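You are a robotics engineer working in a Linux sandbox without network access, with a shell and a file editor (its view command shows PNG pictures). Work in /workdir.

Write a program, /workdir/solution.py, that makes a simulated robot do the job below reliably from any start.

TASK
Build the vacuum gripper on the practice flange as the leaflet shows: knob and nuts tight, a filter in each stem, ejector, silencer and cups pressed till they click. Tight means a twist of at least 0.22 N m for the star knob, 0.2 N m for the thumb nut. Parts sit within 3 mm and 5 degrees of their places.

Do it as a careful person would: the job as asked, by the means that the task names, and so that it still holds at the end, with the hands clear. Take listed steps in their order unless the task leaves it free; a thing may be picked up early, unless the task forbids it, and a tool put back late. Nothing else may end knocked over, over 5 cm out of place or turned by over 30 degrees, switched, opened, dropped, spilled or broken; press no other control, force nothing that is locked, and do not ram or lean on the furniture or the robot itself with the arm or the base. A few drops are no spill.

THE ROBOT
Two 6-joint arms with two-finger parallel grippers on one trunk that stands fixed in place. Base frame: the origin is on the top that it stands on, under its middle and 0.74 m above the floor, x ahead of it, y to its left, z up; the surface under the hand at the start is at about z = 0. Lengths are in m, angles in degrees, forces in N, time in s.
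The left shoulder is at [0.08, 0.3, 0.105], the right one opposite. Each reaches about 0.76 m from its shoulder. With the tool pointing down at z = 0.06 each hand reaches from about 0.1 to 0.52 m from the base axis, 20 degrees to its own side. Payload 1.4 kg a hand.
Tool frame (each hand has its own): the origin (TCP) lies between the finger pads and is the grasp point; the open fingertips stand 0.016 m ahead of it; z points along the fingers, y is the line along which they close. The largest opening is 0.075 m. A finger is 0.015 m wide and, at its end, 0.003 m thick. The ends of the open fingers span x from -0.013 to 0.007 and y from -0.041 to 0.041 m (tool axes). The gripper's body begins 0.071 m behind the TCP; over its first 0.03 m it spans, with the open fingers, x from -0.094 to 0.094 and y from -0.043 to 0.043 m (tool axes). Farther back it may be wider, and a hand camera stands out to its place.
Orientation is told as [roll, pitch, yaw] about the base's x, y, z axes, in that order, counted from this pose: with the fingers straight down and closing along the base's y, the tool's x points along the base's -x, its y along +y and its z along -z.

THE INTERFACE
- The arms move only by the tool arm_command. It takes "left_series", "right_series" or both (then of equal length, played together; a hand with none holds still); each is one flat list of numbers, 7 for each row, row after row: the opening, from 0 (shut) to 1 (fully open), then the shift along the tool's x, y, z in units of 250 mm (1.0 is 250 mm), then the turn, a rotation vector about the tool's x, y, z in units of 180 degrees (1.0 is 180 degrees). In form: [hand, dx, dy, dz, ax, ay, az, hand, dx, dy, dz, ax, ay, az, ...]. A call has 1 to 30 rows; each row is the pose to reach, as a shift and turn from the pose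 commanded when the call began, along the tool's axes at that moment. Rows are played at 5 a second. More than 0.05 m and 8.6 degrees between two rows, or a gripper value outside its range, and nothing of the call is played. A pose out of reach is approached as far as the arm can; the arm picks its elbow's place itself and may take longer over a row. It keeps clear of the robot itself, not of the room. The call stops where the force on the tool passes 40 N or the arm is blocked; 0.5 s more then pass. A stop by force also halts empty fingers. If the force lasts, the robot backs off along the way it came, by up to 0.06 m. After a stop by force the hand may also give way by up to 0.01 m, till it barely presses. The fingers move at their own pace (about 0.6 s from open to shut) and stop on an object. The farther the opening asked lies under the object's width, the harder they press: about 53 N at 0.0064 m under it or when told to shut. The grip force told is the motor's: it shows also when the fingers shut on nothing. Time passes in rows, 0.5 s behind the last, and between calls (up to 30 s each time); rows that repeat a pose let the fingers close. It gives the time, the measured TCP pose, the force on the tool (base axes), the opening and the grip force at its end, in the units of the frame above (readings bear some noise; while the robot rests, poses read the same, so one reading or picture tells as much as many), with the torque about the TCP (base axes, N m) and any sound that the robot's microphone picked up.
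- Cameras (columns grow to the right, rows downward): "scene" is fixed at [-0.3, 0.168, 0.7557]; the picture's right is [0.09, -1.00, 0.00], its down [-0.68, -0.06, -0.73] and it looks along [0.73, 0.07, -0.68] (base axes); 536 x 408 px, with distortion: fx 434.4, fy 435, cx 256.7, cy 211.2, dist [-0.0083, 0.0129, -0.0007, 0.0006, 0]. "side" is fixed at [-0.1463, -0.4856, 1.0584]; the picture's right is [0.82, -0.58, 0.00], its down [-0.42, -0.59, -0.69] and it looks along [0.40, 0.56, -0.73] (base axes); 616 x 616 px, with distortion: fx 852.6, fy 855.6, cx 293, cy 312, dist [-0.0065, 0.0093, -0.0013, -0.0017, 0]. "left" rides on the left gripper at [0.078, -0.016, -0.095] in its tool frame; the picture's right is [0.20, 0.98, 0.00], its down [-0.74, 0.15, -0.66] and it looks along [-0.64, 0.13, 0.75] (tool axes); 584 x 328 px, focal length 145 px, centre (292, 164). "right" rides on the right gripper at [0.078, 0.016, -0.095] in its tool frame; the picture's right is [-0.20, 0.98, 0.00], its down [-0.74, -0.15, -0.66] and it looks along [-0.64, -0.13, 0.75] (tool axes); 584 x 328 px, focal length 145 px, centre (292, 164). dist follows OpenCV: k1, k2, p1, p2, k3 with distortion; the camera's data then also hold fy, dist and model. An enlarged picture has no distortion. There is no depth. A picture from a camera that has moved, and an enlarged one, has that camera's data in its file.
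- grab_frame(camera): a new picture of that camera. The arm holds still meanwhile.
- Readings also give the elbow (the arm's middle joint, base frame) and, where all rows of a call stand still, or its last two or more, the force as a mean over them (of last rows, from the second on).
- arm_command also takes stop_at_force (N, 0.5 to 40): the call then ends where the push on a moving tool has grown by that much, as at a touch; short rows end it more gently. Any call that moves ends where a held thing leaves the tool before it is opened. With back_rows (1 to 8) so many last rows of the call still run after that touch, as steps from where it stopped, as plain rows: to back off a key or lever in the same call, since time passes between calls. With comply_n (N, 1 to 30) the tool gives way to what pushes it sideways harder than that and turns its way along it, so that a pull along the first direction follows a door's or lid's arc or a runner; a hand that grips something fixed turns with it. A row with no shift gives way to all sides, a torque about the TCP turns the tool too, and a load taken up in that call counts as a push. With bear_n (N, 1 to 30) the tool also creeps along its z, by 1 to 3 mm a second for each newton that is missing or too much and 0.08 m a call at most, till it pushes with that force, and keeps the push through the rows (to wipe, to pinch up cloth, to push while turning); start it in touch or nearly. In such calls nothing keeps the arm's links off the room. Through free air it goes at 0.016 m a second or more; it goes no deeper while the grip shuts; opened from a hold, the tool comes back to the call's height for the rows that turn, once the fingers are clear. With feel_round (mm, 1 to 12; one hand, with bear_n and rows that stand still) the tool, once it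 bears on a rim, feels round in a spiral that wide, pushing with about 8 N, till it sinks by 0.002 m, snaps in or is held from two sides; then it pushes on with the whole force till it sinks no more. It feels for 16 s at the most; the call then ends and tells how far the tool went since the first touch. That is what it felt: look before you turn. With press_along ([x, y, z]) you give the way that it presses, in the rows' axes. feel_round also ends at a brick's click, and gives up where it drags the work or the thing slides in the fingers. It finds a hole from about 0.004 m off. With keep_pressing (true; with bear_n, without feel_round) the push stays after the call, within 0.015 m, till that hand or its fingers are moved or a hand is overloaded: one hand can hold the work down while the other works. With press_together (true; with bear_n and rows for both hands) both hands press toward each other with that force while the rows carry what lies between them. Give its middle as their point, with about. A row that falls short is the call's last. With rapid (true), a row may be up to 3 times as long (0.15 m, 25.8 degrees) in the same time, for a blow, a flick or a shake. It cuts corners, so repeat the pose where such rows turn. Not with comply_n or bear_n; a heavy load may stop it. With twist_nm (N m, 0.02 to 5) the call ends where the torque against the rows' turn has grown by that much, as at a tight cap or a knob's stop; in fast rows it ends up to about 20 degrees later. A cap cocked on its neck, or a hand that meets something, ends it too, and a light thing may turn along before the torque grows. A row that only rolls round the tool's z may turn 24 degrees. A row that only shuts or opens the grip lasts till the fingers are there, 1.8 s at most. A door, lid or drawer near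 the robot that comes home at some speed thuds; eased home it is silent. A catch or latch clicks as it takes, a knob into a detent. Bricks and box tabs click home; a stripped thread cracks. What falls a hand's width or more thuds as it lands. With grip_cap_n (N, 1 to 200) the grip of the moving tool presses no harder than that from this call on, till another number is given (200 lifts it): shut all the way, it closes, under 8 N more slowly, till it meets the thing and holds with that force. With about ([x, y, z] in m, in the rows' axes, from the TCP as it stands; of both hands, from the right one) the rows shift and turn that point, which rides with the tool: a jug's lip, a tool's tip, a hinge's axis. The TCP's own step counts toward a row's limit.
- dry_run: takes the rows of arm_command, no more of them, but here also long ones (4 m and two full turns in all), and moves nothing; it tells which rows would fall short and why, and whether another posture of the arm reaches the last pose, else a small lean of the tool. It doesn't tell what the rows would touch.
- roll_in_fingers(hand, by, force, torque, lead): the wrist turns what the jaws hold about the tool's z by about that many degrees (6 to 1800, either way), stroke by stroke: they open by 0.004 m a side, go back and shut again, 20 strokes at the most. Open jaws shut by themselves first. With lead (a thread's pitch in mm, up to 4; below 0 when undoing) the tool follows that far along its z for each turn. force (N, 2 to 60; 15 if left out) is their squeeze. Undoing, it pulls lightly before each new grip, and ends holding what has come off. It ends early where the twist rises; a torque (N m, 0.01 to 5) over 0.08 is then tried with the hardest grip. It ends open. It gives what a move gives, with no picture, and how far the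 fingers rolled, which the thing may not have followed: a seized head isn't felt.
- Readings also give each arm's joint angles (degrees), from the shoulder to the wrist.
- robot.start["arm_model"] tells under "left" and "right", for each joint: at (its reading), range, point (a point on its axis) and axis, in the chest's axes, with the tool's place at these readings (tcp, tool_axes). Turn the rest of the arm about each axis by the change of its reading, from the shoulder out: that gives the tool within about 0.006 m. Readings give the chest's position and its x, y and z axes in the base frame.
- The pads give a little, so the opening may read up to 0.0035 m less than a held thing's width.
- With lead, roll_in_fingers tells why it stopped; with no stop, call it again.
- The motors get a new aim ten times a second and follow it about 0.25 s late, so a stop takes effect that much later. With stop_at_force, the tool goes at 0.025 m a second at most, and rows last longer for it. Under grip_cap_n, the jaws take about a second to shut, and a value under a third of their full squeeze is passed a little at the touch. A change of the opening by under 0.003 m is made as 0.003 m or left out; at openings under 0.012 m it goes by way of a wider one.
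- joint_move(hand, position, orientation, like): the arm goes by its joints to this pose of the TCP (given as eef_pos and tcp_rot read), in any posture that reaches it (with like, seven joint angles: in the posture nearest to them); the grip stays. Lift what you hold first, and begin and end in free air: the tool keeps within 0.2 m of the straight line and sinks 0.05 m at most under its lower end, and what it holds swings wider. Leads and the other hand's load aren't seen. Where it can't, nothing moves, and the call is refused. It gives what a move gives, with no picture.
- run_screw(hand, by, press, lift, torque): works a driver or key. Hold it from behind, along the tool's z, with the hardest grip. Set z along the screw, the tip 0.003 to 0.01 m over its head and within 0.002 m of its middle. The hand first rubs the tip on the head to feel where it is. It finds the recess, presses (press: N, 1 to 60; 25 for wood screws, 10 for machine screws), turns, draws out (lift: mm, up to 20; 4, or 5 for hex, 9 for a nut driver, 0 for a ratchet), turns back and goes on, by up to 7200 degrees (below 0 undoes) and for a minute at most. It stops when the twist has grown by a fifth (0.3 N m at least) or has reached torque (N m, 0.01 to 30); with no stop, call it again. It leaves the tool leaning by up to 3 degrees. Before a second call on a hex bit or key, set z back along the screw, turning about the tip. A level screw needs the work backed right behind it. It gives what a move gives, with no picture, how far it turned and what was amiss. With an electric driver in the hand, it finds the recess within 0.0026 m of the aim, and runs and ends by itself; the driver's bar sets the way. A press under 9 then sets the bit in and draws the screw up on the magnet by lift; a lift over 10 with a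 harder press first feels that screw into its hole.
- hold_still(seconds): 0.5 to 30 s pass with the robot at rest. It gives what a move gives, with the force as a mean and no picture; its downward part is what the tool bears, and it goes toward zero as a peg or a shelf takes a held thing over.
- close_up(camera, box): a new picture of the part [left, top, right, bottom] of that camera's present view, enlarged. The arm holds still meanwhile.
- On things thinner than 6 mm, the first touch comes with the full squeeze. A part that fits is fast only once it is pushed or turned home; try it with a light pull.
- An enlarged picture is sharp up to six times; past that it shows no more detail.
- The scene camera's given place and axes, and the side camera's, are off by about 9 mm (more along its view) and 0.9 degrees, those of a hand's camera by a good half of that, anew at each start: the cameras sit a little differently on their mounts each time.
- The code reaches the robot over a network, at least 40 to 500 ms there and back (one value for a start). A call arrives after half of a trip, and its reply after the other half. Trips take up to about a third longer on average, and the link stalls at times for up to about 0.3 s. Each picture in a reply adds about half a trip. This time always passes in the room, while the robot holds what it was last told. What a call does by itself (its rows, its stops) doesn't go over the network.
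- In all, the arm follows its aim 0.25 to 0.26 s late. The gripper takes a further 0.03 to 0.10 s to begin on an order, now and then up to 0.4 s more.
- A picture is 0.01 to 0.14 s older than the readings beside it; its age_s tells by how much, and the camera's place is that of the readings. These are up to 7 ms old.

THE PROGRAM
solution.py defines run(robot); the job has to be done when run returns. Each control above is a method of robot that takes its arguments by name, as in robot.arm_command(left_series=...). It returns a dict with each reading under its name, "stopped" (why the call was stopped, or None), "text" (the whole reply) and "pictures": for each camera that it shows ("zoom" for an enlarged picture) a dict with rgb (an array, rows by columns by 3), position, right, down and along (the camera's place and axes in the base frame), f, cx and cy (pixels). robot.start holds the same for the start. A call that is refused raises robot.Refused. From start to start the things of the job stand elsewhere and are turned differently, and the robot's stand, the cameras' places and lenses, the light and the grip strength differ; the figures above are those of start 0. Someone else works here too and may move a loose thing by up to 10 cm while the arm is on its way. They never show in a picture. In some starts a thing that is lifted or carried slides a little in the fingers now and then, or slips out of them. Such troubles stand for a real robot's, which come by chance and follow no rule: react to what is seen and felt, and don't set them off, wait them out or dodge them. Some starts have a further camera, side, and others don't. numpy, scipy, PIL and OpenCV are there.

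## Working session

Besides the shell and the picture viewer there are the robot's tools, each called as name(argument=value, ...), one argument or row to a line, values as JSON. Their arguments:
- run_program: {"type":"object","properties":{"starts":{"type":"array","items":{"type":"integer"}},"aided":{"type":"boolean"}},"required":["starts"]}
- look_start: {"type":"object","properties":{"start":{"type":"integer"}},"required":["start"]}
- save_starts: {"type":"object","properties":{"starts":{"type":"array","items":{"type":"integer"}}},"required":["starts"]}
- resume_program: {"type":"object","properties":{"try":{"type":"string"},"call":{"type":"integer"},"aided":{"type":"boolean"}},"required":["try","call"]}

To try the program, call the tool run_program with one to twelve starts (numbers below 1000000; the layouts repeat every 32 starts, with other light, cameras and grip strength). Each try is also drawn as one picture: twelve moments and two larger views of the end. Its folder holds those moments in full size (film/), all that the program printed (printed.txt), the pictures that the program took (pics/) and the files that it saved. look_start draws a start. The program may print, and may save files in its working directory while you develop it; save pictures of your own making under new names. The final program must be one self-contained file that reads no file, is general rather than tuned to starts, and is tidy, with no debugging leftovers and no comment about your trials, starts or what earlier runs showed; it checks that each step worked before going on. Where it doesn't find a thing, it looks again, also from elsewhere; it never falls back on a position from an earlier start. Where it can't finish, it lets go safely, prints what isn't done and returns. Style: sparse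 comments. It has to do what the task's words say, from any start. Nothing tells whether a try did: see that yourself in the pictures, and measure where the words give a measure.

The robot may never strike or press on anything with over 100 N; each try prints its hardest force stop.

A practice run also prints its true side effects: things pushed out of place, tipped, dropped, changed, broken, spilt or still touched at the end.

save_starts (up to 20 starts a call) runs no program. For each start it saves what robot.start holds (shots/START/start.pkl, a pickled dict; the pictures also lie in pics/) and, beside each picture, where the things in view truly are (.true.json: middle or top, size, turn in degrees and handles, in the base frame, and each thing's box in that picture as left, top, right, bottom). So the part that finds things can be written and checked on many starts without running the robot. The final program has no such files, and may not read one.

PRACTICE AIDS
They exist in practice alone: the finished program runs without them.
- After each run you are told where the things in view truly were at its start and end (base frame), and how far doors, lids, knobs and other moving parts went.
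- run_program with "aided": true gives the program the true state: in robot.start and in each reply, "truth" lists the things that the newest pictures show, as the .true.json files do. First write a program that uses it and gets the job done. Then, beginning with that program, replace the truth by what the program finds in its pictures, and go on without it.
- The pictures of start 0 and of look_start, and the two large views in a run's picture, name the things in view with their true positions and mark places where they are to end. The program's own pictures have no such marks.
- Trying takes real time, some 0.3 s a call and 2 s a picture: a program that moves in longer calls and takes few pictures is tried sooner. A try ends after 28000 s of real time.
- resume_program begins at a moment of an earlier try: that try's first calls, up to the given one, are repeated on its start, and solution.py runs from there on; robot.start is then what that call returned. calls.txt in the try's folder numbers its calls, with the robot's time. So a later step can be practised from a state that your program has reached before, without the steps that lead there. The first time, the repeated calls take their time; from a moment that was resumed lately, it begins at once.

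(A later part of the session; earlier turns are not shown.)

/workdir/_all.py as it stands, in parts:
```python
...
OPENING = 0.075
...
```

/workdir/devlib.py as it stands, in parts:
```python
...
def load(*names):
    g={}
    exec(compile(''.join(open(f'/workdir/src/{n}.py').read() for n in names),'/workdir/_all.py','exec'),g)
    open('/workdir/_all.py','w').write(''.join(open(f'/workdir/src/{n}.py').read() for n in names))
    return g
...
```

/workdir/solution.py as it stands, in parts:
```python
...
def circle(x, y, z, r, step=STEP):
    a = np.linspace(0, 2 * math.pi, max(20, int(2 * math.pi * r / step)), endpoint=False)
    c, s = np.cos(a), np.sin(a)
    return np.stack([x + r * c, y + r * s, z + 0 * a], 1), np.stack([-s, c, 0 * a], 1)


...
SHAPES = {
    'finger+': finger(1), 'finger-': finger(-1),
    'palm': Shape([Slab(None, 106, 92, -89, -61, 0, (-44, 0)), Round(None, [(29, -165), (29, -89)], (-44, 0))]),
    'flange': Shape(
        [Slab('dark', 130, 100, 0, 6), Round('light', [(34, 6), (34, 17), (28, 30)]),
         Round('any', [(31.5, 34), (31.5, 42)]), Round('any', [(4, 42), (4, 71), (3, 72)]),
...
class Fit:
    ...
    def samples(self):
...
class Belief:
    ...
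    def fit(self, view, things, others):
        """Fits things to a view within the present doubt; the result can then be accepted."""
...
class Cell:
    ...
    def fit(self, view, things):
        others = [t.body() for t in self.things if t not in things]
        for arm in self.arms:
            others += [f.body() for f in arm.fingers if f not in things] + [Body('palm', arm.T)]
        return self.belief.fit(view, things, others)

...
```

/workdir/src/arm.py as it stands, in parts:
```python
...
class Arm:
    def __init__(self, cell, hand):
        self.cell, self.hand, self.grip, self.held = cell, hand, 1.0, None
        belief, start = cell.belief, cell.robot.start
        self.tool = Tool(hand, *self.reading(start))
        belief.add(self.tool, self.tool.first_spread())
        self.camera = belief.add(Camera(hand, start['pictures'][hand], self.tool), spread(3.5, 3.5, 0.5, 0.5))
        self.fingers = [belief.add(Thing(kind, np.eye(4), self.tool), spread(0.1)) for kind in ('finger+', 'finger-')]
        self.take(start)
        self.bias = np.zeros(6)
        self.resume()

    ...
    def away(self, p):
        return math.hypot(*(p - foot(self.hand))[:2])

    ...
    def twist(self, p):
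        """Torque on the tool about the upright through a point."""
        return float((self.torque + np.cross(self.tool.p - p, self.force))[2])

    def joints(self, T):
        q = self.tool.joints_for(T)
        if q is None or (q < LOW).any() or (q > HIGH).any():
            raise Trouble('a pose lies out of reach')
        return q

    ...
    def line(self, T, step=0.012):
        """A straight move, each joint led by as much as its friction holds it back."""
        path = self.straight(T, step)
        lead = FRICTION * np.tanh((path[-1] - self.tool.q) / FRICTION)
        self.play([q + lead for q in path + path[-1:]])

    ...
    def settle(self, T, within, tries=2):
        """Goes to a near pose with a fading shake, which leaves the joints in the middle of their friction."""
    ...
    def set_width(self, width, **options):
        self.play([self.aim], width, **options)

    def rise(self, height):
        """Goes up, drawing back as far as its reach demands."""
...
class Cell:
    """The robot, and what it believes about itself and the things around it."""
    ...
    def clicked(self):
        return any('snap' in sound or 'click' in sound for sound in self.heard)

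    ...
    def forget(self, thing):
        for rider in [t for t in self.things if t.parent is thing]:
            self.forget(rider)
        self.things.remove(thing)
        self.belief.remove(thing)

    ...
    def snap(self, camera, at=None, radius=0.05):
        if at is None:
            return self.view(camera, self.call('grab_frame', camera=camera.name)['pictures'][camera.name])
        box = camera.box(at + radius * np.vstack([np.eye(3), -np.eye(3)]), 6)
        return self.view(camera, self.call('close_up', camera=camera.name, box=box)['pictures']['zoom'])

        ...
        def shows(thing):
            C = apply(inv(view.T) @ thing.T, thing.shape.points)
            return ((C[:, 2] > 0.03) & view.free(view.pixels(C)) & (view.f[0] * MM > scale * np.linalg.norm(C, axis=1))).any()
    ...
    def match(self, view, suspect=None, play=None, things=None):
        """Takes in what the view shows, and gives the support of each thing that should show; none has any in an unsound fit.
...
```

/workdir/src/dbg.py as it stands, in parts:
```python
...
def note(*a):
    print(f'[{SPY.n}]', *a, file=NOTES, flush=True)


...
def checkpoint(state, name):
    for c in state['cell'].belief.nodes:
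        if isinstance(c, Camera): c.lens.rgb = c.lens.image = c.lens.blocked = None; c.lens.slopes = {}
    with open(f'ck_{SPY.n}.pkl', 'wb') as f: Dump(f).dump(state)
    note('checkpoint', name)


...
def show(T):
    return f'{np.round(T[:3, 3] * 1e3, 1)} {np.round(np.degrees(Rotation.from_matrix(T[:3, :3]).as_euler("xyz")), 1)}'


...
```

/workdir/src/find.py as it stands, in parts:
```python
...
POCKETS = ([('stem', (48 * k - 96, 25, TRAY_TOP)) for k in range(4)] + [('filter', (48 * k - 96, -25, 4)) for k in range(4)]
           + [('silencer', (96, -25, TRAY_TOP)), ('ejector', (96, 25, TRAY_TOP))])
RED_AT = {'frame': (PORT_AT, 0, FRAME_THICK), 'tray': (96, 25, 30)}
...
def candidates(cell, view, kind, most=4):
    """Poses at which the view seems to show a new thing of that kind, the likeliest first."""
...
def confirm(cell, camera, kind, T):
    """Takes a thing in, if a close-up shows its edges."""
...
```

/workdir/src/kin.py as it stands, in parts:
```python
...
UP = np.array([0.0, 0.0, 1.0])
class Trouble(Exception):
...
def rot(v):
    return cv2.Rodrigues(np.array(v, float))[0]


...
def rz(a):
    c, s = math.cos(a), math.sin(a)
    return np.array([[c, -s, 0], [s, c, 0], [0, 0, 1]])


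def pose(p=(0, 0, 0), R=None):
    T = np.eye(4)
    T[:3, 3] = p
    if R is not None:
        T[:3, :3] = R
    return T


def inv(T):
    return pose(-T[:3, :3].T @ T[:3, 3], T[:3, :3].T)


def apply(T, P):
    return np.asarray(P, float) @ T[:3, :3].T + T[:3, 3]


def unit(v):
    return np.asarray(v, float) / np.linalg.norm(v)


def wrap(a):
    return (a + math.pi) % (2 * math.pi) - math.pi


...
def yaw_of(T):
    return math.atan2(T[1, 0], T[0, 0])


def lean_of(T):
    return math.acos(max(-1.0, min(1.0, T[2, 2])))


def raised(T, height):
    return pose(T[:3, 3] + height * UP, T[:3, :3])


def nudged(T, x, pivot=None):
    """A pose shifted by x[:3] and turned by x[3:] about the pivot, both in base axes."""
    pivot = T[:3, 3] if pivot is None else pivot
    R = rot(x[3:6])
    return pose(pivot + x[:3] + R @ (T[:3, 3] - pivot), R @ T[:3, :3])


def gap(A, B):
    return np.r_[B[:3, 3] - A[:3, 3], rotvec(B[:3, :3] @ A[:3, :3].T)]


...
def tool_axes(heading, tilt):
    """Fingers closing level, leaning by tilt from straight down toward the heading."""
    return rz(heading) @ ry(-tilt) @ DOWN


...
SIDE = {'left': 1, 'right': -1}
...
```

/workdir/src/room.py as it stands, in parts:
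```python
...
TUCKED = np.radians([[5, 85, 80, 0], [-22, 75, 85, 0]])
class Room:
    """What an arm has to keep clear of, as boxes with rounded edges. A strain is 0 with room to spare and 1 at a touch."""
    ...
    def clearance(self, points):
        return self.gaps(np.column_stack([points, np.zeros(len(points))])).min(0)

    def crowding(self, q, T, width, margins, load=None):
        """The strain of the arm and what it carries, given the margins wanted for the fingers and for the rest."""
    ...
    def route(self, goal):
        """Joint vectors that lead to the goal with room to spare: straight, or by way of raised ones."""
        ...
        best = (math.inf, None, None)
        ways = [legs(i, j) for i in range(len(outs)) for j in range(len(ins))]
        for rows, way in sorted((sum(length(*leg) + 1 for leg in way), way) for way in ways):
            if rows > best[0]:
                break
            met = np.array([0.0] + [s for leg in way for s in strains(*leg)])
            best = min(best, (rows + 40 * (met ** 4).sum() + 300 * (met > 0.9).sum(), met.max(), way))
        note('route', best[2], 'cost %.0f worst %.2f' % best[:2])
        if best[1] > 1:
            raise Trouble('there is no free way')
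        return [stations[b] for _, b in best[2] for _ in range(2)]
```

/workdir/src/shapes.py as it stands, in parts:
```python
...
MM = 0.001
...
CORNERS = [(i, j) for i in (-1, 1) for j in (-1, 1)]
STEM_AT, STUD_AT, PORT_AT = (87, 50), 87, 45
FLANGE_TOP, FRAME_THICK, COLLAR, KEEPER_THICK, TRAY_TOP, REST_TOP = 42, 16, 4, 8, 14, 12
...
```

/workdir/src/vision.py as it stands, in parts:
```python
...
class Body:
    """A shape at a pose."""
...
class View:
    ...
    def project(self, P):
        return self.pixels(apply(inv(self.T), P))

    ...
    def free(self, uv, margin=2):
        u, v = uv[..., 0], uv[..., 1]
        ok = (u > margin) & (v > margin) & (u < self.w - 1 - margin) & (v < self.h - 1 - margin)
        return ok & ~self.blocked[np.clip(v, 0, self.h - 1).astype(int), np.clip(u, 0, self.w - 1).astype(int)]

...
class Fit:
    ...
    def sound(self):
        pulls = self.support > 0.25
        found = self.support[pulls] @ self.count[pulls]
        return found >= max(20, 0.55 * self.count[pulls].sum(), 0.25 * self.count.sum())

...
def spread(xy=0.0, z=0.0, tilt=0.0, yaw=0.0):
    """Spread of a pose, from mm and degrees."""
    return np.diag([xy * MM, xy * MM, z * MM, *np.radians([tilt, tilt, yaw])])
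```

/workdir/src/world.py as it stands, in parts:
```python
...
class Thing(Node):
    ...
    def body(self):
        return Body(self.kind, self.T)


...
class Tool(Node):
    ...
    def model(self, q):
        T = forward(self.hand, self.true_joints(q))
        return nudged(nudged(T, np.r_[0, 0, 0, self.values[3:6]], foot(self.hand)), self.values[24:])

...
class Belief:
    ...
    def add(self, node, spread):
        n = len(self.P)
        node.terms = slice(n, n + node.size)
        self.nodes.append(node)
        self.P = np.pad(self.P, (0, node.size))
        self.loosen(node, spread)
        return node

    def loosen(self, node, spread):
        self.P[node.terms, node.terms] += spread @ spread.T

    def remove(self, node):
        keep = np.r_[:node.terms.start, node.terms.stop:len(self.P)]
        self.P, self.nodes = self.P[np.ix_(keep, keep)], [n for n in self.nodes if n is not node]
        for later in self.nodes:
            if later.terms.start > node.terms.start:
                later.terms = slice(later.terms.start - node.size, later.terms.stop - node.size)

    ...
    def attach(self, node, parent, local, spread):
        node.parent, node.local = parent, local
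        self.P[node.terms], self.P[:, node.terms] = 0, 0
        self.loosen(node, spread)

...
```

```bash
cd /workdir/src; cat > plan.py <<'E'


# ---------------------------------------------------------------- planning

# Per kind, in mm: the fingertips' height over the part's origin, its width in the grip, the opening to come at it with,
# and the heights over its seat at which it meets what takes it and at which it comes to rest.
Part = collections.namedtuple('Part', 'floor width opening entry rest')
PARTS = {kind: Part(*np.array(sizes) * MM) for kind, sizes in {
    'frame': (5, 48, 68, 30, 0), 'knob': (6, 34, 48, 14, 7), 'stem': (19, 21, 36, 10, 0), 'keeper': (3, 33, 50, 36, 0),
    'nut': (7, 25, 37, 12, 5), 'silencer': (15, 17, 33, 10, 0), 'ejector': (15, 21, 36, 10, 0), 'filter': (18, 10.5, 26, 12, 0),
    'cup': (13, 38, 58, 20, 0)}.items()}
THREADS = {'knob': (1.25 * MM, 0.55), 'nut': (1.0 * MM, 0.45)}  # pitch, and the twist to read (N m), friction included
SNAPS = ('silencer', 'ejector', 'cup')
HEADINGS = {'frame': (0.0, math.pi), 'keeper': (math.pi / 2, -math.pi / 2)}
TILTS = np.radians([16, 10, 22, 28, 3, 33, 37, 41, 45, -6, -14])
HOVER, APPROACH = 0.045, 0.028
HOOK = np.array([0.002, 0, 0.012])

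# The tool's pose in the part's frame, the part's turn in its seat, and how far the hand can turn it on from there.
Grip = collections.namedtuple('Grip', 'cost hold turn stroke')
NO_GRIP = Grip(math.inf, None, 0, 0)


class Seat(Node):
    """A place for a part, on a thing or on the table."""

    def __init__(self, kind, local, parent=None, entry=0.0, final=False):
        super().__init__(local, parent)
        self.kind, self.entry, self.final = kind, entry, final
        self.part = self.grip = None


def stance(kind, heading, tilt):
    R = tool_axes(heading, tilt)
    p = -0.012 * R[:, 2]
    p[2] = PARTS[kind].floor + 0.013 * math.cos(tilt) + 0.007 * abs(math.sin(tilt))
    return pose(p, R)


def best_heading(room, kind, T, tilt, rises, limit, headings):
    """The cost and heading of the handiest stance at a part's pose."""
    bearing, best = room.arm.bearing(T[:3, 3]) - yaw_of(T), (math.inf, 0.0)
    for cost, heading in sorted((0.12 * abs(wrap(h - bearing)), h) for h in headings or bearing + np.radians(np.arange(-105, 106, 15))):
        if cost >= best[0]:
            break
        strain = room.strain(T @ stance(kind, heading, tilt), PARTS[kind].opening, rises, min(limit, best[0] - cost))
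        if strain < limit:
            best = min(best, (cost + strain, heading))
    return best


def best_stroke(room, kind, T, tilt, rises, limit):
    """The cost, first heading and length of the longest clockwise stroke at a seat."""
    bearing, step = room.arm.bearing(T[:3, 3]) - yaw_of(T), math.radians(10)
    first, best = None, (math.inf, 0.0, 0.0)
    for heading in bearing + step * np.arange(10, -11, -1):
        if room.strain(T @ stance(kind, heading, tilt), PARTS[kind].opening, rises if first is None else rises[:1], limit) >= limit:
            first = None
        elif first is None:
            first = heading
        elif first - heading > 4.5 * step:
            best = min(best, (1.5 / (first - heading), first, first - heading))
    return best


def plan(arm, source, seat, before, after, limit):
    """The best grip to take a part from a pose, among the bodies before, to a seat, among the bodies after."""
    kind, best = seat.kind, NO_GRIP
    part, goal = Body(kind, source), Body(kind, seat.T)
    lift = np.vstack([apply(raised(source, rise), part.shape.points) for rise in (0.02, 0.035, 0.05, 0.07)])
    if Room(arm, before).clearance(lift).min() < 0.003:
        return best
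    here, there = Room(arm, before + [part]), Room(arm, after + [goal])
    rises = (0, seat.entry, seat.entry + APPROACH)
    for tilt in TILTS:
        for headings in [[h] for h in HEADINGS[kind]] if kind == 'frame' else [HEADINGS.get(kind)]:
            cost = 0.5 * abs(tilt - TILTS[0])
            if cost < best.cost:
                taking, heading = best_heading(here, kind, source, tilt, (0, HOVER / 2, HOVER), limit, headings)
                cost += taking
            if cost >= best.cost:
                continue
            if seat.final and kind in THREADS:
                giving, last, stroke = best_stroke(there, kind, seat.T, tilt, rises, limit)
            else:
                giving, last, stroke = *best_heading(there, kind, seat.T, tilt, rises, limit, headings), 0
            if cost + giving < best.cost:
                best = Grip(cost + giving, stance(kind, heading, tilt), last - heading, stroke)
    return best


def free_spots(arm, part, bodies):
    """Poses on the bench with room around them for a part, the handiest first."""
    flange, room, shape = arm.cell.all('flange')[0], Room(arm, bodies), part.shape
    yaws = yaw_of(part.T) + np.radians([0, 30, -30, 60, -60, 90, -90]) if part.kind in OBLONG else [yaw_of(part.T)]
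    rim = shape.points[::1 + len(shape.points) // 40] * [1, 1, 0]
    spots = []
    for x, y, yaw in itertools.product(np.arange(-0.39, 0.4, 0.03), np.arange(-0.21, 0.13, 0.03), yaws):
        T = pose(apply(flange.T, [x, y, 0]) * [1, 1, 0] - shape.bottom * UP, rz(yaw))
        if 0.2 < arm.away(T[:3, 3]) < 0.5:
            room_left = room.clearance(np.vstack([apply(T, rim + z * UP) for z in (0.01, 0.045)])).min()
            if room_left > 0.02:
                spots.append((np.linalg.norm(T[:3, 3] - part.p) - 5 * min(room_left, 0.06), len(spots), T))
    return [T for *_, T in sorted(spots)]


def hook_pose(arm, tip, tilt, roll):
    R = tool_axes(arm.bearing(tip), tilt) @ rz(roll)
    return pose(tip - R @ HOOK, R)


def hook_point(arm, keeper):
    """Where shut fingertips catch a keeper: low in its nearer hole."""
    hole = min((apply(keeper.T, [0, s * STEM_AT[1] * MM, 0]) for s in (-1, 1)), key=arm.away)
    return hole + 0.004 * rz(arm.bearing(hole))[:, 0] - 0.001 * UP


def drag_path(start, way, tilt):
    """Places of the fingertips, which sink to the table, and tilts, which ease as the hand comes nearer."""
    length = np.linalg.norm(way)
    return [(np.r_[(start + way * s / length)[:2], max(0.0005, start[2] - 0.35 * s)], max(0.5, tilt - 1.75 * s))
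            for s in np.arange(0.02, length + 0.001, 0.02)]


def plan_drag(arm, keeper, seat, bodies):
    """The way, tilt and roll by which a far keeper can be drawn to where the hand can take it."""
    start, room = hook_point(arm, keeper), Room(arm, bodies)
    floor = Room(arm, [b for b in bodies if b.kind != 'keeper' or b.T[2, 3] < REST_TOP * MM / 2])
    options = []
    for roll in np.radians([60, -60, 45, -45]):
        for tilt in np.radians(np.arange(45, 63)):
            strain = room.strain(hook_pose(arm, start, tilt, roll), 0, (0, 0.024))
            if strain < 1:
                options.append((strain + tilt + 0.3 * (abs(roll) < 1), tilt, roll))
    for _, tilt, roll in sorted(options)[:6]:
        for length, angle in itertools.product((0.22, 0.26, 0.3, 0.18), np.radians([0, -10, 10, -20, 20, -30, 30])):
            back = rz(arm.bearing(start) + angle)[:, 0]
            path, end = drag_path(start, -length * back, tilt), pose((start - (length - 0.06) * back) * [1, 1, 0], rz(arm.bearing(start) + angle + math.pi / 2))
            if (floor.clearance(np.array([p for p, _ in path[2:]]) * [1, 1, 0] + 0.005 * UP).min() > 0.04
                    and all(room.strain(hook_pose(arm, p, t, roll), 0) < 0.9 for p, t in path[1::2])
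                    and plan(arm, end, seat, bodies, bodies, 0.7).cost < math.inf):
                return -length * back, tilt, roll
    return None
E
cat > skills.py <<'E'


# ---------------------------------------------------------------- handling one part

STATIONS = [(0, -0.03), (0.2, 0.03), (-0.25, -0.05), (0.16, -0.15), (-0.27, 0.12), (0.36, -0.08), (0, -0.2), (0.4, 0.08),
            (-0.42, 0), (0.36, -0.25), (-0.25, -0.2), (0, 0.12)]
PECKS = np.array([(0, 0), (0, 0), (1.3, 0), (-1.3, 0), (0, 1.3), (0, -1.3), (2.4, 0), (-2.4, 0)]) * MM
PRESSES = (19, 21.5, 24, 26.5, 29, 31)
SEEN, UNSEEN = 0.45, 0.3


def in_hand(along, swing):
    """Spread of a held part: it may sit off along the pads (mm) and swing between them (degrees)."""
    return np.diag([along * MM, 0.3 * MM, along * MM, *np.radians([0.5, swing, 0.5])])


class Worker:
    """One arm that finds, takes and fits parts."""

    def __init__(self, cell, arm):
        self.cell, self.arm = cell, arm
        self.fitted, self.pockets, self.home = cell.all('flange'), list(POCKETS), None

    def bodies(self, but=None):
        return [t.body() for t in self.cell.things if t is not but and t is not self.arm.held]

    def loose(self, kind=None):
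        return [t for t in self.cell.things if kind in (None, t.kind) and t not in self.fitted and t is not self.arm.held]

    def go(self, T, width=None):
        if width is not None:
            self.arm.grip = width / OPENING
        self.arm.play(Room(self.arm, self.bodies()).route(self.arm.joints(T)))

    def look(self, part, margin=0.025, camera=None, play=None):
        """The part's support in a close-up, or None if too little of it shows."""
        if play is None:
            play = in_hand(3, 5) if part is self.arm.held else spread(5, 0.3, 0.2, 4 * (part.kind in OBLONG))
        at, radius = apply(part.T, part.shape.top * UP / 2), part.shape.radius if camera else min(part.shape.radius, 0.05)
        suspect = part.parent if part.parent in self.loose('tray') else part
        if suspect is not part:
            play = spread(4, 0, 0, 2)
        return self.cell.look(camera or self.arm.camera, at, radius + margin, suspect=suspect, play=play).get(part)

    def overlook(self, p, height=0.14):
        """Takes the hand's camera to where it sees a point."""
        arm, room = self.arm, Room(self.arm, self.bodies())
        ahead = rz(arm.bearing(p))[:, 0]
        for back, tilt in itertools.product((0.02, 0.06, -0.04, 0.1, 0.15, 0.2, 0.25, 0.3), np.radians([5, 20, 35, -10])):
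            T = pose(p * [1, 1, 0] - back * ahead + height * UP, tool_axes(arm.bearing(p), tilt))
            if room.strain(T, OPENING, limit=0.2) < 0.2:
                return self.go(T, OPENING)
        raise Trouble('a place cannot be overlooked')

    def lacking(self):
        return [kind for kind, (count, *_) in STOCK.items() if len(self.cell.all(kind)) < count]

    def restock(self):
        for tray in self.cell.all('tray'):
            for kind, at in self.pockets:
                if all(np.linalg.norm(t.local[:3, 3] - np.array(at) * MM) > 0.01 for t in self.cell.things if t.parent is tray):
                    self.cell.add(kind, pose(np.array(at) * MM), tray, spread(0.4, 0.2, 0.2))

    def scan(self, camera):
        """Looks over a camera's whole view, drops what has gone and takes in what is new."""
        cell = self.cell
        view = cell.snap(camera)
        seen = cell.match(view)
        for thing in self.loose():
            if thing.parent is None and seen.get(thing, 1) < UNSEEN and view.free(view.project(thing.p)):
                support = self.look(thing, camera=camera)
                if support is not None and support < UNSEEN:
                    note('gone', thing.kind, show(thing.T))
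                    cell.forget(thing)
        for kind in self.lacking():
            view.T = camera.T
            for T in candidates(cell, view, kind, STOCK[kind][0] + 2):
                if kind in self.lacking() and confirm(cell, camera, kind, T):
                    note('found', kind, camera.name, show(cell.things[-1].T))
                    self.restock()

    def search(self, near=None):
        """Looks for what is lacking, from one place after another."""
        flange = self.cell.all('flange')[0]
        for p in [near] * (near is not None) + [apply(flange.T, [x, y, 0]) for x, y in STATIONS]:
            if not self.lacking():
                return
            try:
                self.overlook(p)
            except Trouble as trouble:
                note('no view', trouble)
                continue
            for camera in [self.arm.camera] + self.cell.fixed:
                if self.lacking():
                    self.scan(camera)

    def lose(self, part):
        place, tray = part.p, part.parent if part.parent in self.loose('tray') else None
        self.cell.forget(part)
        if tray and (self.look(tray, camera=self.arm.camera) or 0) < SEEN:
            self.cell.forget(tray)
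        self.search(place)
        raise Trouble(f'the {part.kind} was not where it had been')

    def take(self, part, hold):
        """Comes down on a part and shuts the fingers on it."""
        arm, sizes, before = self.arm, PARTS[part.kind], part.p
        self.go(raised(part.T @ hold, HOVER), sizes.opening)
        support = self.look(part, 0.055)
        if (support or 0) < UNSEEN and (self.look(part) or 0) < UNSEEN and part not in self.fitted:
            self.lose(part)
        if np.linalg.norm(part.p - before) > 0.012:
            raise Trouble(f'the {part.kind} has shifted')
        arm.line(raised(part.T @ hold, 0.027))
        arm.settle(raised(part.T @ hold, 0.025), 0.003, 1)
        self.look(part)
        arm.line(part.T @ hold)
        arm.settle(part.T @ hold, 0.0015)
        note('take', part.kind, gap(arm.T, part.T @ hold)[:3] * 1e3, arm.force)
        arm.set_width(0, grip_cap_n=15 if part.kind == 'cup' else 200)
        if not 0.75 * sizes.width < arm.width < sizes.width + 0.006:
            raise Trouble(f'the fingers missed the {part.kind}')
        self.home = Seat(part.kind, part.local, part.parent, sizes.entry if part.parent else 0.0)
        self.home.grip = Grip(0, hold, 0, 0)
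        local = inv(arm.T) @ part.T
        square = rot(np.cross(local[:3, :3] @ hold[:3, 1], [0, 1, 0]))
        self.cell.belief.attach(part, arm.tool, pose(local[:3, 3] * [1, 0, 1], square @ local[:3, :3]), in_hand(1.2, 1.5))
        arm.held = part
        note('took', part.kind, arm.width, show(part.local))

    def lift(self, part):
        arm = self.arm
        arm.line(raised(arm.T, 0.015), 0.005)
        arm.rise(HOVER - 0.015)
        if self.home.parent in self.loose('tray'):
            self.pockets = [p for p in self.pockets if np.linalg.norm(np.array(p[1]) * MM - self.home.local[:3, 3]) > 0.01]
            self.cell.belief.loosen(self.home.parent, spread(0.3, 0, 0, 0.1))
        self.look(part)
        note('lifted', show(part.local), arm.force)

    def insert(self, part, seat):
        """Lowers the held part into its seat, lined up by eye; where it meets a rim, it tries again a little aside."""
        arm, entry = self.arm, seat.entry
        rest = PARTS[part.kind].rest if seat.final else 0.0

        def over(height, aside=(0, 0)):
            T = seat.T @ pose(R=rz(seat.grip.turn)) @ inv(part.local)
            return pose(rz(math.atan2(T[1, 1], T[0, 1]) - math.pi / 2) @ [*aside, height]) @ T

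        def depth():
            note('  at', show(inv(seat.T) @ part.T), arm.force)
            return part.p[2] - seat.p[2]

        self.go(over(entry + APPROACH))
        self.look(part, 0.06)
        for attempt, aside in enumerate(PECKS):
            if entry:
                arm.line(over(entry + 0.008))
                arm.settle(over(entry + 0.006), 0.001, 1)
                self.look(part)
                for camera in self.cell.fixed if attempt == 1 or part.kind in OBLONG else ():
                    self.look(part, camera=camera)
                arm.settle(over(entry + 0.005, aside), 0.0007)
                depth()
                arm.line(over(entry - 0.010, aside), 0.0025)
                if depth() > entry - 0.004:
                    continue
            arm.line(over(rest - 0.005, aside), 0.003)
            if depth() < rest + 0.0025 or not entry:
                return arm.line(raised(arm.T, -0.002))
        arm.line(over(entry + 0.02))
        raise Trouble(f'the {part.kind} does not go in')

    def leave(self, seat):
        """From here on the held part counts as standing in the seat."""
        part, self.arm.held = self.arm.held, None
        oblong = part.kind in OBLONG
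        if seat.parent:
            local = seat.local @ pose(R=rz(seat.grip.turn))
            height = np.clip(part.p[2] - seat.p[2], 0, PARTS[part.kind].rest if seat.final else 0)
            self.cell.belief.attach(part, seat.parent, raised(local, height), spread(0.4, 2, 1, 1.2 * oblong))
        else:
            self.cell.belief.attach(part, None, pose([*part.p[:2], seat.p[2]], rz(yaw_of(part.T))), spread(3, 0.3, 0.2, 2 * oblong))

    def let_go(self, kind):
        self.arm.set_width(PARTS[kind].opening)
        self.arm.rise(0.035)

    def screw(self, seat):
        """Runs the gripped part down its thread, stroke by stroke, and tightens it."""
        arm, part, grip = self.arm, seat.part, seat.grip
        (pitch, tight), opening = THREADS[part.kind], PARTS[part.kind].opening
        hold = inv(part.local)
        self.leave(seat)

        def at(angle, push=0.0):
            return arm.joints(raised(seat.T @ pose(R=rz(grip.turn - angle)) @ hold, part.local[2, 3] - seat.local[2, 3] - push))

        def arc(a, b, push=0.0):
            return [at(angle, push) for angle in (*np.linspace(a, b, 2 + int(abs(b - a) / 0.13))[1:], b)]

        def turned():
            y = (seat.T @ pose(R=rz(grip.turn)) @ hold)[:3, 1]
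            return (math.atan2(y[1], y[0]) - math.atan2(arm.T[1, 1], arm.T[0, 1]) + 1) % (2 * math.pi) - 1

        snug = False
        for stroke in range(round(9 * 2 * math.pi / grip.stroke) + 4):
            angle, twists = 0.0, []
            if not snug:
                snug = arm.play(arc(0, grip.stroke, 0.001), twist_nm=0.25) or arm.twist(seat.p) > 0.25
                angle = turned()
            while snug and angle < grip.stroke - (0.07 if twists else min(1.0, grip.stroke / 2)):
                angle += 0.07
                arm.play([at(angle)] * 2)
                twists.append(arm.twist(seat.p))
                if np.mean(([0] + twists)[-2:]) > tight or len(twists) >= 10 and np.mean(twists[-6:]) > 0.73 * tight:
                    note('tight', np.array(twists))
                    return arm.play([at(turned())])
                snug = len(twists) < 6 or np.mean(twists[-4:]) > 0.12
            note('stroke', stroke, '%.0f' % math.degrees(angle), snug, '%.2f' % arm.twist(seat.p), np.array(twists), arm.force, arm.width, show(part.local))
            part.local[2, 3] = max(seat.local[2, 3], part.local[2, 3] - pitch * angle / (2 * math.pi))
            self.cell.belief.loosen(part, spread(0, 0.3))
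            if twists:
                arm.play([at(turned())])
            arm.set_width(opening)
            hold = grip.hold
            arm.play(arc(angle, 0)[1::2] + [at(0)] * 2, rapid=True)
            if stroke % 5 < 2:
                self.look(part, play=spread(0.3, 3, 1))
                arm.play([at(0)] * 2)
            arm.set_width(0)
            if arm.width < 0.75 * PARTS[part.kind].width:
                raise Trouble(f'the fingers missed the {part.kind}')
        raise Trouble(f'the {part.kind} does not get tight')

    def press(self, seat):
        """Presses the gripped part home; if it slides in the fingers instead, their tips press on its top."""
        arm, part, cell = self.arm, seat.part, self.cell
        self.leave(seat)
        cell.heard.clear()
        arm.set_width(0, grip_cap_n=200)
        arm.press(seat.p, PRESSES)
        if not cell.clicked():
            self.let_go(part.kind)
            self.look(part, play=spread(0.5, 3, 2))
            hold = seat.grip.hold
            tips = pose(part.p + (part.shape.top - PARTS[part.kind].floor) * UP, rz(yaw_of(part.T))) @ hold
            arm.set_width(0.026 if part.kind == 'cup' else 0.004)
            arm.settle(raised(tips, 0.006), 0.001)
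            arm.line(raised(tips, -0.006 if part.kind == 'cup' else -0.002), 0.002)
            arm.press(seat.p, PRESSES)
            arm.rise(0.012)
        if not cell.clicked():
            raise Trouble(f'the {part.kind} does not click')

    def drag(self, keeper, way, tilt, roll):
        """Hooks a keeper that lies too far to be gripped and draws it nearer."""
        arm = self.arm

        def hook(height):
            return hook_pose(arm, hook_point(arm, keeper) + height * UP, tilt, roll)

        self.go(nudged(hook(0.055), np.r_[-0.04 * rz(arm.bearing(keeper.p))[:, 0], 0, 0, 0]), 0.03)
        if (self.look(keeper, 0.07) or 0) < UNSEEN:
            self.lose(keeper)
        arm.set_width(0)
        arm.line(hook(0.024))
        arm.settle(hook(0.022), 0.001, 1)
        self.look(keeper, 0.04)
        arm.settle(hook(0.018), 0.001)
        arm.line(hook(0), 0.004)
        dip = 0.0
        for p, lean in drag_path(hook_point(arm, keeper), way, tilt):
            arm.line(hook_pose(arm, p - dip * UP, lean, roll), 0.007)
            dip = np.clip(dip + 0.6 * (apply(arm.T, HOOK)[2] - p[2]), 0, 0.006)
            note('drag', p * 1e3, apply(arm.T, HOOK) * 1e3, arm.force)
        arm.line(nudged(raised(arm.T, 0.012), np.r_[-0.006 * unit(way), 0, 0, 0]), 0.004)
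        arm.rise(0.04)
        self.cell.forget(keeper)
        self.search(p - 0.06 * unit(way))
E
cat > job.py <<'E'


# ---------------------------------------------------------------- the job

STEMS = [(i * STEM_AT[0], j * STEM_AT[1]) for i, j in CORNERS]
STUDS = [(-STUD_AT, 0), (STUD_AT, 0)]

# The leaflet's steps: the part, its places on the frame and its height over the frame's underside (mm).
STEPS = [('frame', [(0, 0)], 0), ('knob', [(0, 0)], FRAME_THICK), ('stem', STEMS, FRAME_THICK), ('keeper', STUDS, FRAME_THICK + COLLAR),
         ('nut', STUDS, FRAME_THICK + COLLAR + KEEPER_THICK), ('silencer', [(-PORT_AT, 0)], FRAME_THICK),
         ('ejector', [(PORT_AT, 0)], FRAME_THICK), ('filter', STEMS, FRAME_THICK + 28), ('cup', STEMS, FRAME_THICK + 32)]
ORDER = [kind for kind, *_ in STEPS]


def find_flange(cell):
    cameras = [arm.camera for arm in cell.arms] + cell.fixed
    views = [cell.view(camera, cell.robot.start['pictures'][camera.name]) for camera in cameras]
    for lift in (0.2, 0.3, 0.3, None):
        for view in views:
            for T in candidates(cell, view, 'flange', 2):
                if confirm(cell, view.camera, 'flange', T):
                    return cell.things[-1]
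        if lift:
            for arm in cell.arms:
                arm.play([arm.aim - [0, lift, 0, 0, 0, 0]] * 2)
            views = (cell.snap(camera) for camera in cameras)
    raise Trouble('the flange is nowhere to be seen')


def park(arm):
    """Folds an arm up, and turns it outward if there is room."""
    folded = np.r_[arm.aim[0], TUCKED[1], 0]
    arm.play([np.r_[arm.aim[0], TUCKED[1, 0], arm.aim[2:]], folded])
    room = Room(arm, [t.body() for t in arm.cell.things])
    way = np.linspace(folded, np.r_[SIDE[arm.hand] * math.pi / 2, folded[1:]], 12)
    if all(room.crowding(q, arm.tool.model(q), OPENING, (0.08, 0.08)) < 0.1 for q in way):
        arm.play(way[-1:])


class Builder(Worker):
    def __init__(self, cell, flange):
        super().__init__(cell, min(cell.arms, key=lambda arm: arm.away(flange.p)))
        self.seats = []
        for kind, places, z in STEPS:
            seats = [Seat(kind, pose(np.array([x, y, FLANGE_TOP + z]) * MM), flange, PARTS[kind].entry, True) for x, y in places]
            self.seats += sorted(seats, key=lambda seat: -self.arm.away(seat.p))

    def prepare(self):
        arm = self.arm
        park(next(a for a in self.cell.arms if a is not arm))
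        self.overlook(apply(self.fitted[0].T, [0, -0.12, 0]))
        for width in (0.05, OPENING):
            arm.set_width(width)
            self.cell.look(arm.camera, apply(arm.T, [-0.01, 0, 0]), 0.055, things=arm.fingers)
        self.search()

    def ahead(self, part, seat):
        """The bodies that will stand around when a part is due for a seat."""
        step = ORDER.index(seat.kind)
        return ([t.body() for t in self.cell.things if t is not part and (t in self.fitted or t.kind not in ORDER[:step + 1])]
                + [Body(s.kind, s.T) for s in self.seats if s is not seat and not s.part and ORDER.index(s.kind) <= step])

    def move(self, part, seat):
        self.take(part, seat.grip.hold)
        self.lift(part)
        self.insert(part, seat)

    def set_aside(self, part, seat):
        """Stands a part where it can be taken to its seat from. False if there is no such place."""
        now, then = self.bodies(part), self.ahead(part, seat)
        for T in free_spots(self.arm, part, now + [Body(s.kind, s.T) for s in self.seats])[:40]:
            spot = Seat(part.kind, T)
            if plan(self.arm, T, seat, then, then, 0.6).cost < math.inf:
                spot.grip = plan(self.arm, part.T, spot, now, now, 0.85)
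                if spot.grip.cost < math.inf:
                    note('set aside', part.kind, show(part.T), '->', show(T), '%.2f' % spot.grip.cost)
                    self.move(part, spot)
                    self.leave(spot)
                    self.let_go(part.kind)
                    self.look(part)
                    return True
        return False

    def make_room(self):
        """Clears away parts that the growing gripper would put out of the hand's reach."""
        for part in sorted(self.loose(), key=lambda t: -t.shape.top):
            seat = next((s for s in self.seats if s.kind == part.kind), None)
            if seat and part.kind not in OBLONG and np.linalg.norm(part.p - self.seats[0].p) < 0.25:
                then = self.ahead(part, seat)
                if plan(self.arm, part.T, seat, then, then, 0.65).cost == math.inf:
                    self.set_aside(part, seat)

    def choose(self, seat):
        """A part for the seat, brought within reach if need be; sets the seat's grip."""
        for _ in range(4):
            if not self.loose(seat.kind):
                self.search()
                self.restock()
            parts = sorted(self.loose(seat.kind), key=lambda t: self.arm.away(t.p))
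            if not parts:
                raise Trouble(f'no {seat.kind} is to be seen')
            for limit in (0.7, 0.95):
                grips = [plan(self.arm, t.T, seat, self.bodies(t), self.bodies(t), limit) for t in parts]
                seat.grip, part = min(zip(grips, parts), key=lambda pair: pair[0].cost)
                if seat.grip.cost < math.inf:
                    note('chose', part.kind, show(part.T), 'cost %.2f tilt %.0f' % (seat.grip.cost, 180 - math.degrees(lean_of(seat.grip.hold))), 'stroke %.0f' % math.degrees(seat.grip.stroke))
                    return part
                if limit < 0.9 and any(self.bring_near(t, seat) for t in parts):
                    break
            else:
                break
        raise Trouble(f'no {seat.kind} can be brought to its place')

    def bring_near(self, part, seat):
        way = plan_drag(self.arm, part, seat, self.bodies(part)) if part.kind == 'keeper' else None
        if way:
            note('drag', show(part.T), way[0], np.degrees(way[1:]))
            self.drag(part, *way)
        return bool(way) or self.set_aside(part, seat)

    def inspect(self, seat):
        """Checks that the part stands in its seat; the seats above it then go by it."""
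        part, play = seat.part, spread(1, 4, 3, 2 * (seat.kind in OBLONG))
        support = self.look(part, 0.03, play=play) or 0
        if support < SEEN:
            self.overlook(seat.p, seat.p[2] + 0.09)
            support = max(self.look(part, camera=camera, play=play) or 0 for camera in [self.arm.camera] + self.cell.fixed)
        miss = inv(seat.T) @ part.T
        note('inspect', part.kind, '%.2f' % support, show(miss))
        if support < UNSEEN or np.linalg.norm(miss[:3, 3]) > 0.0028 or lean_of(miss) > 0.07:
            if support < UNSEEN or part.kind not in THREADS:
                self.fitted.remove(part)
                seat.part = None
            if support < UNSEEN:
                self.lose(part)
            raise Trouble(f'the {part.kind} does not sit right')
        local = pose([*part.local[:2, 3], seat.local[2, 3]], rz(yaw_of(part.local)))
        self.cell.belief.attach(part, seat.parent, local, spread(0.25, 0.15, 0.2, 0.8 * (seat.kind in OBLONG)))
        for above in self.seats[self.seats.index(seat) + 1:]:
            if part.kind == 'frame' or part.kind == 'stem' and np.linalg.norm((above.p - seat.p)[:2]) < 0.005:
                above.local, above.parent = inv(seat.T @ pose(R=rz(seat.grip.turn))) @ above.T, part

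    def fill(self, seat):
        if seat.part:
            self.take(seat.part, seat.grip.hold)
        else:
            if seat is self.seats[0]:
                self.make_room()
            part = self.choose(seat)
            self.move(part, seat)
            seat.part = part
            self.fitted.append(part)
        if seat.kind in THREADS:
            self.screw(seat)
        elif seat.kind in SNAPS:
            self.press(seat)
        else:
            self.leave(seat)
        self.let_go(seat.kind)
        if seat.kind == 'knob':
            self.cell.belief.loosen(seat.parent, spread(0.2, 0, 0, 1.5))
        self.inspect(seat)

    def recover(self, seat):
        """Frees the hand after a mishap: a part that is still held goes back to where it came from."""
        arm = self.arm
        part, arm.held = arm.held, None
        arm.play([arm.aim] * 2)
        if part and arm.width < 0.6 * PARTS[part.kind].width:
            self.cell.forget(part)
        elif part:
            arm.held = part
            try:
                if part is not seat.part:
                    arm.rise(0.03)
                    self.insert(part, self.home)
            finally:
                self.leave(seat if part is seat.part else self.home)
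        arm.set_width(max(arm.width + 0.008, PARTS[seat.kind].opening))
        arm.rise(0.04)

    def build(self, done):
        self.prepare()
        for seat in self.seats:
            checkpoint(self, seat.kind)
            for attempt in range(6):
                try:
                    self.fill(seat)
                    done[seat.kind] += 1
                    break
                except Trouble as trouble:
                    print(f'{seat.kind}: {trouble}')
                    note('TROUBLE', trouble)
                    with contextlib.suppress(Trouble):
                        self.recover(seat)
            else:
                raise Trouble(f'the {seat.kind} could not be fitted')

    def withdraw(self):
        arm = self.arm
        arm.play(Room(arm, self.bodies()).route(np.r_[arm.aim[0], TUCKED[0], 0]), OPENING)


def run(robot):
    cell, done, builder = Cell(robot), collections.Counter(), None
    try:
        builder = Builder(cell, find_flange(cell))
        builder.build(done)
    except Trouble as trouble:
        print('Giving up:', trouble)
    if builder:
        with contextlib.suppress(Trouble):
            builder.withdraw()
    missing = [f'{len(places) - done[kind]} {kind}' for kind, places, _ in STEPS if done[kind] < len(places)]
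    print('Not done: ' + ', '.join(missing) if missing else 'The gripper is built.')
E
sed -i '1s/.*/import collections\nimport contextlib\nimport itertools\nimport math/' kin.py; head -8 kin.py
```

```text
import collections
import contextlib
import itertools
import math

import cv2
import numpy as np
from scipy.spatial.transform import Rotation
```

```bash
cd /workdir/src; python3 - <<'E'
s=open('job.py').read()
a=s.index('    def build(self, done):')
s=s[:a]+'''    def build(self):
        for seat in self.seats:
            checkpoint(self, seat)
            for _ in range(6):
                if seat.done:
                    break
                try:
                    self.fill(seat)
                except Trouble as trouble:
                    print(f'{seat.kind}: {trouble}')
                    note('TROUBLE', trouble)
                    with contextlib.suppress(Trouble):
                        self.recover(seat)
            if not seat.done:
                raise Trouble(f'the {seat.kind} could not be fitted')

    def withdraw(self):
        arm = self.arm
        arm.play(Room(arm, self.bodies()).route(np.r_[arm.aim[0], TUCKED[0], 0]), OPENING)


def run(robot):
    cell, builder = Cell(robot), None
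    try:
        builder = Builder(cell, find_flange(cell))
        builder.prepare()
        builder.build()
        print('The gripper is built.')
    except Trouble as trouble:
        missing = [seat.kind for seat in builder.seats if not seat.done] if builder else ORDER
        print(f'Giving up: {trouble}. Not fitted: {", ".join(missing)}.')
    if builder:
        with contextlib.suppress(Trouble):
            builder.withdraw()
'''
s=s.replace('''        self.inspect(seat)

    def recover''','''        self.inspect(seat)
        seat.done = True

    def recover''')
open('job.py','w').write(s)
s=open('plan.py').read()
s=s.replace("        self.part = self.grip = None\n","        self.part, self.grip, self.done = None, None, False\n")
open('plan.py','w').write(s)
s=open('room.py').read()
s=s.replace("        if best[1] > 1:\n","        if best[1] > max(1, self.crowding(arm.aim, arm.tool.model(arm.aim), width, (0.03, 0.035), load)):\n")
open('room.py','w').write(s)
E
cat > dbg.py <<'E'


import pickle, sys, types, os, time, traceback
np.set_printoptions(precision=2, suppress=True, linewidth=250)
LOG, NOTES, KEEP = [], None, True


def note(*a):
    print(f'[{SPY.n} {SPY.clock:.0f}]', *a, file=NOTES, flush=True)


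class Spy:
    def __init__(self, robot):
        self.robot, self.n, self.start, self.Refused, self.truth, self.clock = robot, 0, robot.start, robot.Refused, {}, 0
        self.text = open('texts.txt', 'w')

    def __getattr__(self, name):
        def call(**a):
            r = getattr(self.robot, name)(**a)
            self.n += 1
            self.clock = r.get('clock', self.clock)
            if KEEP:
                slim = {k: v for k, v in r.items() if k != 'pictures'}
                slim['pictures'] = {c: dict(p, rgb=cv2.imencode('.png', p['rgb'])[1]) for c, p in (r.get('pictures') or {}).items()}
                LOG.append((self.n, name, a, slim))
            if r.get('truth'): self.truth = r['truth']
            lines = [l for l in r['text'].split('\n') if not l.startswith(('left_', 'right_', 'chest', 'clock', 'truth', 'left joints', 'right joints'))]
            print(self.n, r.get('clock'), name, {k: v for k, v in a.items() if 'series' not in k}, r['stopped'], ' | '.join(lines)[:600], file=self.text, flush=True)
            if r.get('heard') or r['stopped']: note('HEARD' if r.get('heard') else 'STOP', r.get('heard'), r['stopped'])
            return r
        return call


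class Dump(pickle.Pickler):
    def persistent_id(self, o):
        if isinstance(o, Spy): return ('spy', '')
        if isinstance(o, Shape): return ('shape', [k for k, v in SHAPES.items() if v is o][0])
        if isinstance(o, type) and globals().get(o.__name__) is o: return ('class', o.__name__)


class Load(pickle.Unpickler):
    def persistent_load(self, p):
        return SPY if p[0] == 'spy' else SHAPES[p[1]] if p[0] == 'shape' else globals()[p[1]]


def checkpoint(builder, seat):
    if seat.done: return
    for c in builder.cell.belief.nodes:
        if isinstance(c, Camera): c.lens.rgb = c.lens.image = c.lens.blocked = None; c.lens.slopes = {}
    if KEEP:
        with open(f'ck_{SPY.n}.pkl', 'wb') as f: Dump(f).dump(builder)
    note('=====', seat.kind, builder.seats.index(seat), 'real %.0f' % (time.time() - T0), 'cpu %.0f' % time.process_time())


def restore(run, n):
    SPY.n = n
    return Load(open(f'/workdir/runs/{run}/ck_{n}.pkl', 'rb')).load()


def draw(fit, things):
    name = ' '.join(f'{t.kind[:4]}{int(s * 100)}/{n}' for t, s, n in zip(things, fit.support, fit.count) if n >= 12)
    note('   look', fit.view.camera.name, name, 'x2 %.0f' % (fit.x @ fit.x), '' if fit.sound() else 'UNSOUND')
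    if not KEEP: return
    os.makedirs('fits', exist_ok=True)
    im = cv2.resize(fit.view.rgb[:, :, ::-1].copy(), None, fx=1.5, fy=1.5, interpolation=cv2.INTER_CUBIC)
    uv = fit.samples()[0]
    found = getattr(fit, 'found', [])
    for u, f in zip(uv, found if len(found) == len(uv) else np.zeros(len(uv), bool)):
        cv2.circle(im, tuple(int(x) for x in np.round(((u + 0.5) * 1.5 - 0.5) * 16)), 10, (0, 255, 255) if f else (255, 0, 255), -1, cv2.LINE_AA, 4)
    cv2.putText(im, f'{SPY.n} {name}', (4, 16), 0, 0.5, (0, 0, 255), 1)
    k = 0
    while os.path.exists(f'fits/{SPY.n:04d}_{k}.jpg'): k += 1
    cv2.imwrite(f'fits/{SPY.n:04d}_{k}.jpg', im)


def show(T):
    return f'{np.round(T[:3, 3] * 1e3, 1)} {np.round(np.degrees(Rotation.from_matrix(T[:3, :3]).as_euler("xyz")), 1)}'


main = run


def run(robot):
    global SPY, NOTES, T0
    NOTES, SPY, T0 = open('notes.txt', 'w'), Spy(robot), time.time()
    try:
        main(SPY)
    except Exception:
        print(traceback.format_exc()[-1500:])
    finally:
        pickle.dump(LOG, open('log.pkl', 'wb'))
        print('calls', SPY.n, 'real', round(time.time() - T0), 'cpu', round(time.process_time()))
E
cat > ../b.sh <<'E'
#!/bin/bash
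cd /workdir/src; cat $(for n in kin shapes vision world room arm find plan skills job dbg "$@"; do echo $n.py; done) > ../solution.py; python3 -m py_compile ../solution.py
E
cd ..; cat > tfind.py <<'E'
"""finder on the saved start pictures; close-ups are enlarged crops"""
import sys, os, pickle, time, numpy as np, cv2
from devlib import load
g=load('kin','shapes','vision','world','room','arm','find','plan','skills','job','dbg')
lay=pickle.load(open('/workdir/lay.pkl','rb'))
class Still:
    Refused=Exception
    def __init__(s,n): s.start=pickle.load(open(f'/workdir/shots/{n}/start.pkl','rb'))
    def grab_frame(s,camera): return {'pictures':{camera:s.start['pictures'][camera]},'text':'','stopped':None}
    def close_up(s,camera,box):
        p=s.start['pictures'][camera]; h,w=p['rgb'].shape[:2]; l,t,r,b=box; k=min(w/(r-l),h/(b-t))
        v=g['View'](p); M=np.array([[k,0,-k*(l-0.5)-0.5],[0,k*v.f[0]/v.f[1],-k*v.f[0]/v.f[1]*(t-0.5)-0.5]])
        q={a:p[a] for a in('position','right','down','along')}
        q.update(rgb=cv2.warpAffine(v.rgb,M,(w,h),flags=cv2.INTER_CUBIC),f=p['f']*k,cx=(p['cx']-l)*k,cy=(p['cy']-t)*k*v.f[0]/v.f[1])
        return {'pictures':{'zoom':q},'text':'','stopped':None}
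out={}
for n in map(int,sys.argv[1:]) if sys.argv[1:] else range(32):
    d=f'/tmp/f/{n}'; os.system(f'rm -rf {d}; mkdir -p {d}'); os.chdir(d); t0=time.time()
    g['NOTES']=open('notes.txt','w'); spy=g['SPY']=g['Spy'](Still(n))
    cell=g['Cell'](spy)
    try: fl=g['find_flange'](cell)
    except AttributeError: print(n,'NO FLANGE'); continue
    b=g['Builder'](cell,fl)
    for cam in [b.arm.camera]+cell.fixed: b.scan(cam)
    names={'frame':'gripper frame','keeper':'keeper plate','knob':'star knob','cup':'suction cup','stem':'cup stem'}
    msg=[]
    for t in cell.things:
        if t.kind in names:
            e=min(np.linalg.norm(t.p[:2]-x['centre'][:2]) for x in lay[n]['things'] if x['name']==names[t.kind]) if any(x['name']==names[t.kind] for x in lay[n]['things']) else 9
            if e>0.015: msg.append(f'{t.kind} off {e*1e3:.0f}')
            if t.kind=='frame':
                y=[x['yaw'] for x in lay[n]['things'] if x['name']=='gripper frame']
                if y and abs(g['wrap'](g['yaw_of'](t.T)-np.radians(y[0])))>0.1: msg.append('frame yaw')
    e=g['gap'](fl.T,lay[n]['flange'])
    print(n,b.arm.hand,'flange',np.round(e[:2]*1e3),round(np.degrees(e[5])),'lacking',[(k,len(cell.all(k))) for k in b.lacking()],msg,'calls',spy.n,'%.1fs'%(time.time()-t0),flush=True)
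    out[n]=[(t.kind,t.T) for t in cell.things]
if not sys.argv[1:]: pickle.dump(out,open('/workdir/found.pkl','wb'))
E
./b.sh; python3 tfind.py 0 1 && cat /tmp/f/0/notes.txt | cut -c1-170
```

```text
0 left flange [-1. -5.] 0 lacking [('frame', 0), ('keeper', 0)] [] calls 23 3.8s
1 left flange [ 1. -6.] -1 lacking [('tray', 0), ('keeper', 0), ('cup', 1)] [] calls 26 3.6s
[0 0]    candidate flange [459.3 260.3   0. ] [ 0.  0. 45.] 0.64
[1 0]    look left flan69/500 x2 2 
[2 0]    look left flan83/500 x2 0 
[2 0]    candidate cup [337. 227.   0.] [0. 0. 0.] 0.93
[3 0]    look left cup91/171 x2 10 
[3 0] found cup left [329.9 231.6  -0.1] [-0. -0.  0.]
[4 0]    look side flan83/497 cup100/155 x2 4 
[4 0]    candidate tray [384.7  37.1   0. ] [ 0.  0. 60.] 0.69
[5 0]    look side tray89/73 x2 1 
[5 0]    candidate keeper [803.4 387.9   0. ] [  0.   0. 135.] 0.90
[5 0]    candidate keeper [756.5 441.    0. ] [  0.   0. 135.] 0.87
[5 0]    candidate keeper [722.1 406.7   0. ] [  0.   0. 135.] 0.53
[5 0]    candidate keeper [769.  353.5   0. ] [  0.   0. 135.] 0.52
[6 0]    look side  x2 0 UNSOUND
[7 0]    look side  x2 0 UNSOUND
[8 0]    look side  x2 0 UNSOUND
[9 0]    look side  x2 0 UNSOUND
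[9 0]    candidate cup [172. -40.   0.] [0. 0. 0.] 1.00
[9 0]    candidate cup [229.  71.   0.] [0. 0. 0.] 0.98
[9 0]    candidate cup [304. 134.   0.] [0. 0. 0.] 0.96
[10 0]    look side cup61/141 x2 1 
[10 0] found cup side [169.1 -42.   -0. ] [-0. -0.  0.]
[11 0]    look side cup51/176 x2 2 UNSOUND
[12 0]    look side cup61/149 x2 2 
[12 0] found cup side [300.4 131.6  -0. ] [-0. -0.  0.]
[12 0]    candidate knob [214. 266.   0.] [0. 0. 0.] 0.97
[12 0]    candidate knob [769. 356.   0.] [0. 0. 0.] 0.72
[12 0]    candidate knob [718. 407.   0.] [0. 0. 0.] 0.71
[13 0]    look side knob78/107 x2 5 
[13 0] found knob side [214.  270.5  -0. ] [-0.  0. -0.]
[13 0]    candidate nut [328. -19.   0.] [0. 0. 0.] 0.92
[13 0]    candidate nut [139.  71.   0.] [0. 0. 0.] 0.89
[13 0]    candidate nut [172. 224.   0.] [0. 0. 0.] 0.86
[14 0]    look side nut4/137 x2 0 UNSOUND
[15 0]    look side nut69/131 x2 0 
[15 0] found nut side [138.6  70.4   0. ] [-0.  0. -0.]
[16 0]    look side nut58/140 x2 1 
[17 0]    look scene flan75/270 cup100/155 cup100/146 cup100/152 knob100/35 nut100/133 x2 4 
[17 0]    candidate tray [384.7  43.    0. ] [ 0.  0. 60.] 0.81
[18 0]    look scene tray73/171 x2 4 
[18 0] found tray scene [391.2  42.4  -0. ] [  -0.     0.  -119.6]
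[18 0]    candidate keeper [193.8 563.    0. ] [  0.   0. 135.] 0.65
[18 0]    candidate keeper [834.7 731.8   0. ] [ 0.  0. 45.] 0.52
[18 0]    candidate keeper [903.4 728.6   0. ] [  0.   0. 135.] 0.51
[19 0]    look scene  x2 0 UNSOUND
[20 0]    look scene  x2 0 UNSOUND
[21 0]    look scene  x2 0 UNSOUND
[21 0]    candidate cup [232.  68.   0.] [0. 0. 0.] 0.96
[22 0]    look scene cup60/175 x2 1 
[22 0] found cup scene [228.2  68.4  -0. ] [ 0. -0. -0.]
[22 0]    candidate nut [172. 224.   0.] [0. 0. 0.] 0.78
[23 0]    look scene nut65/135 x2 0 
[23 0] found nut scene [172.8 223.8  -0. ] [0. 0. 0.]
```

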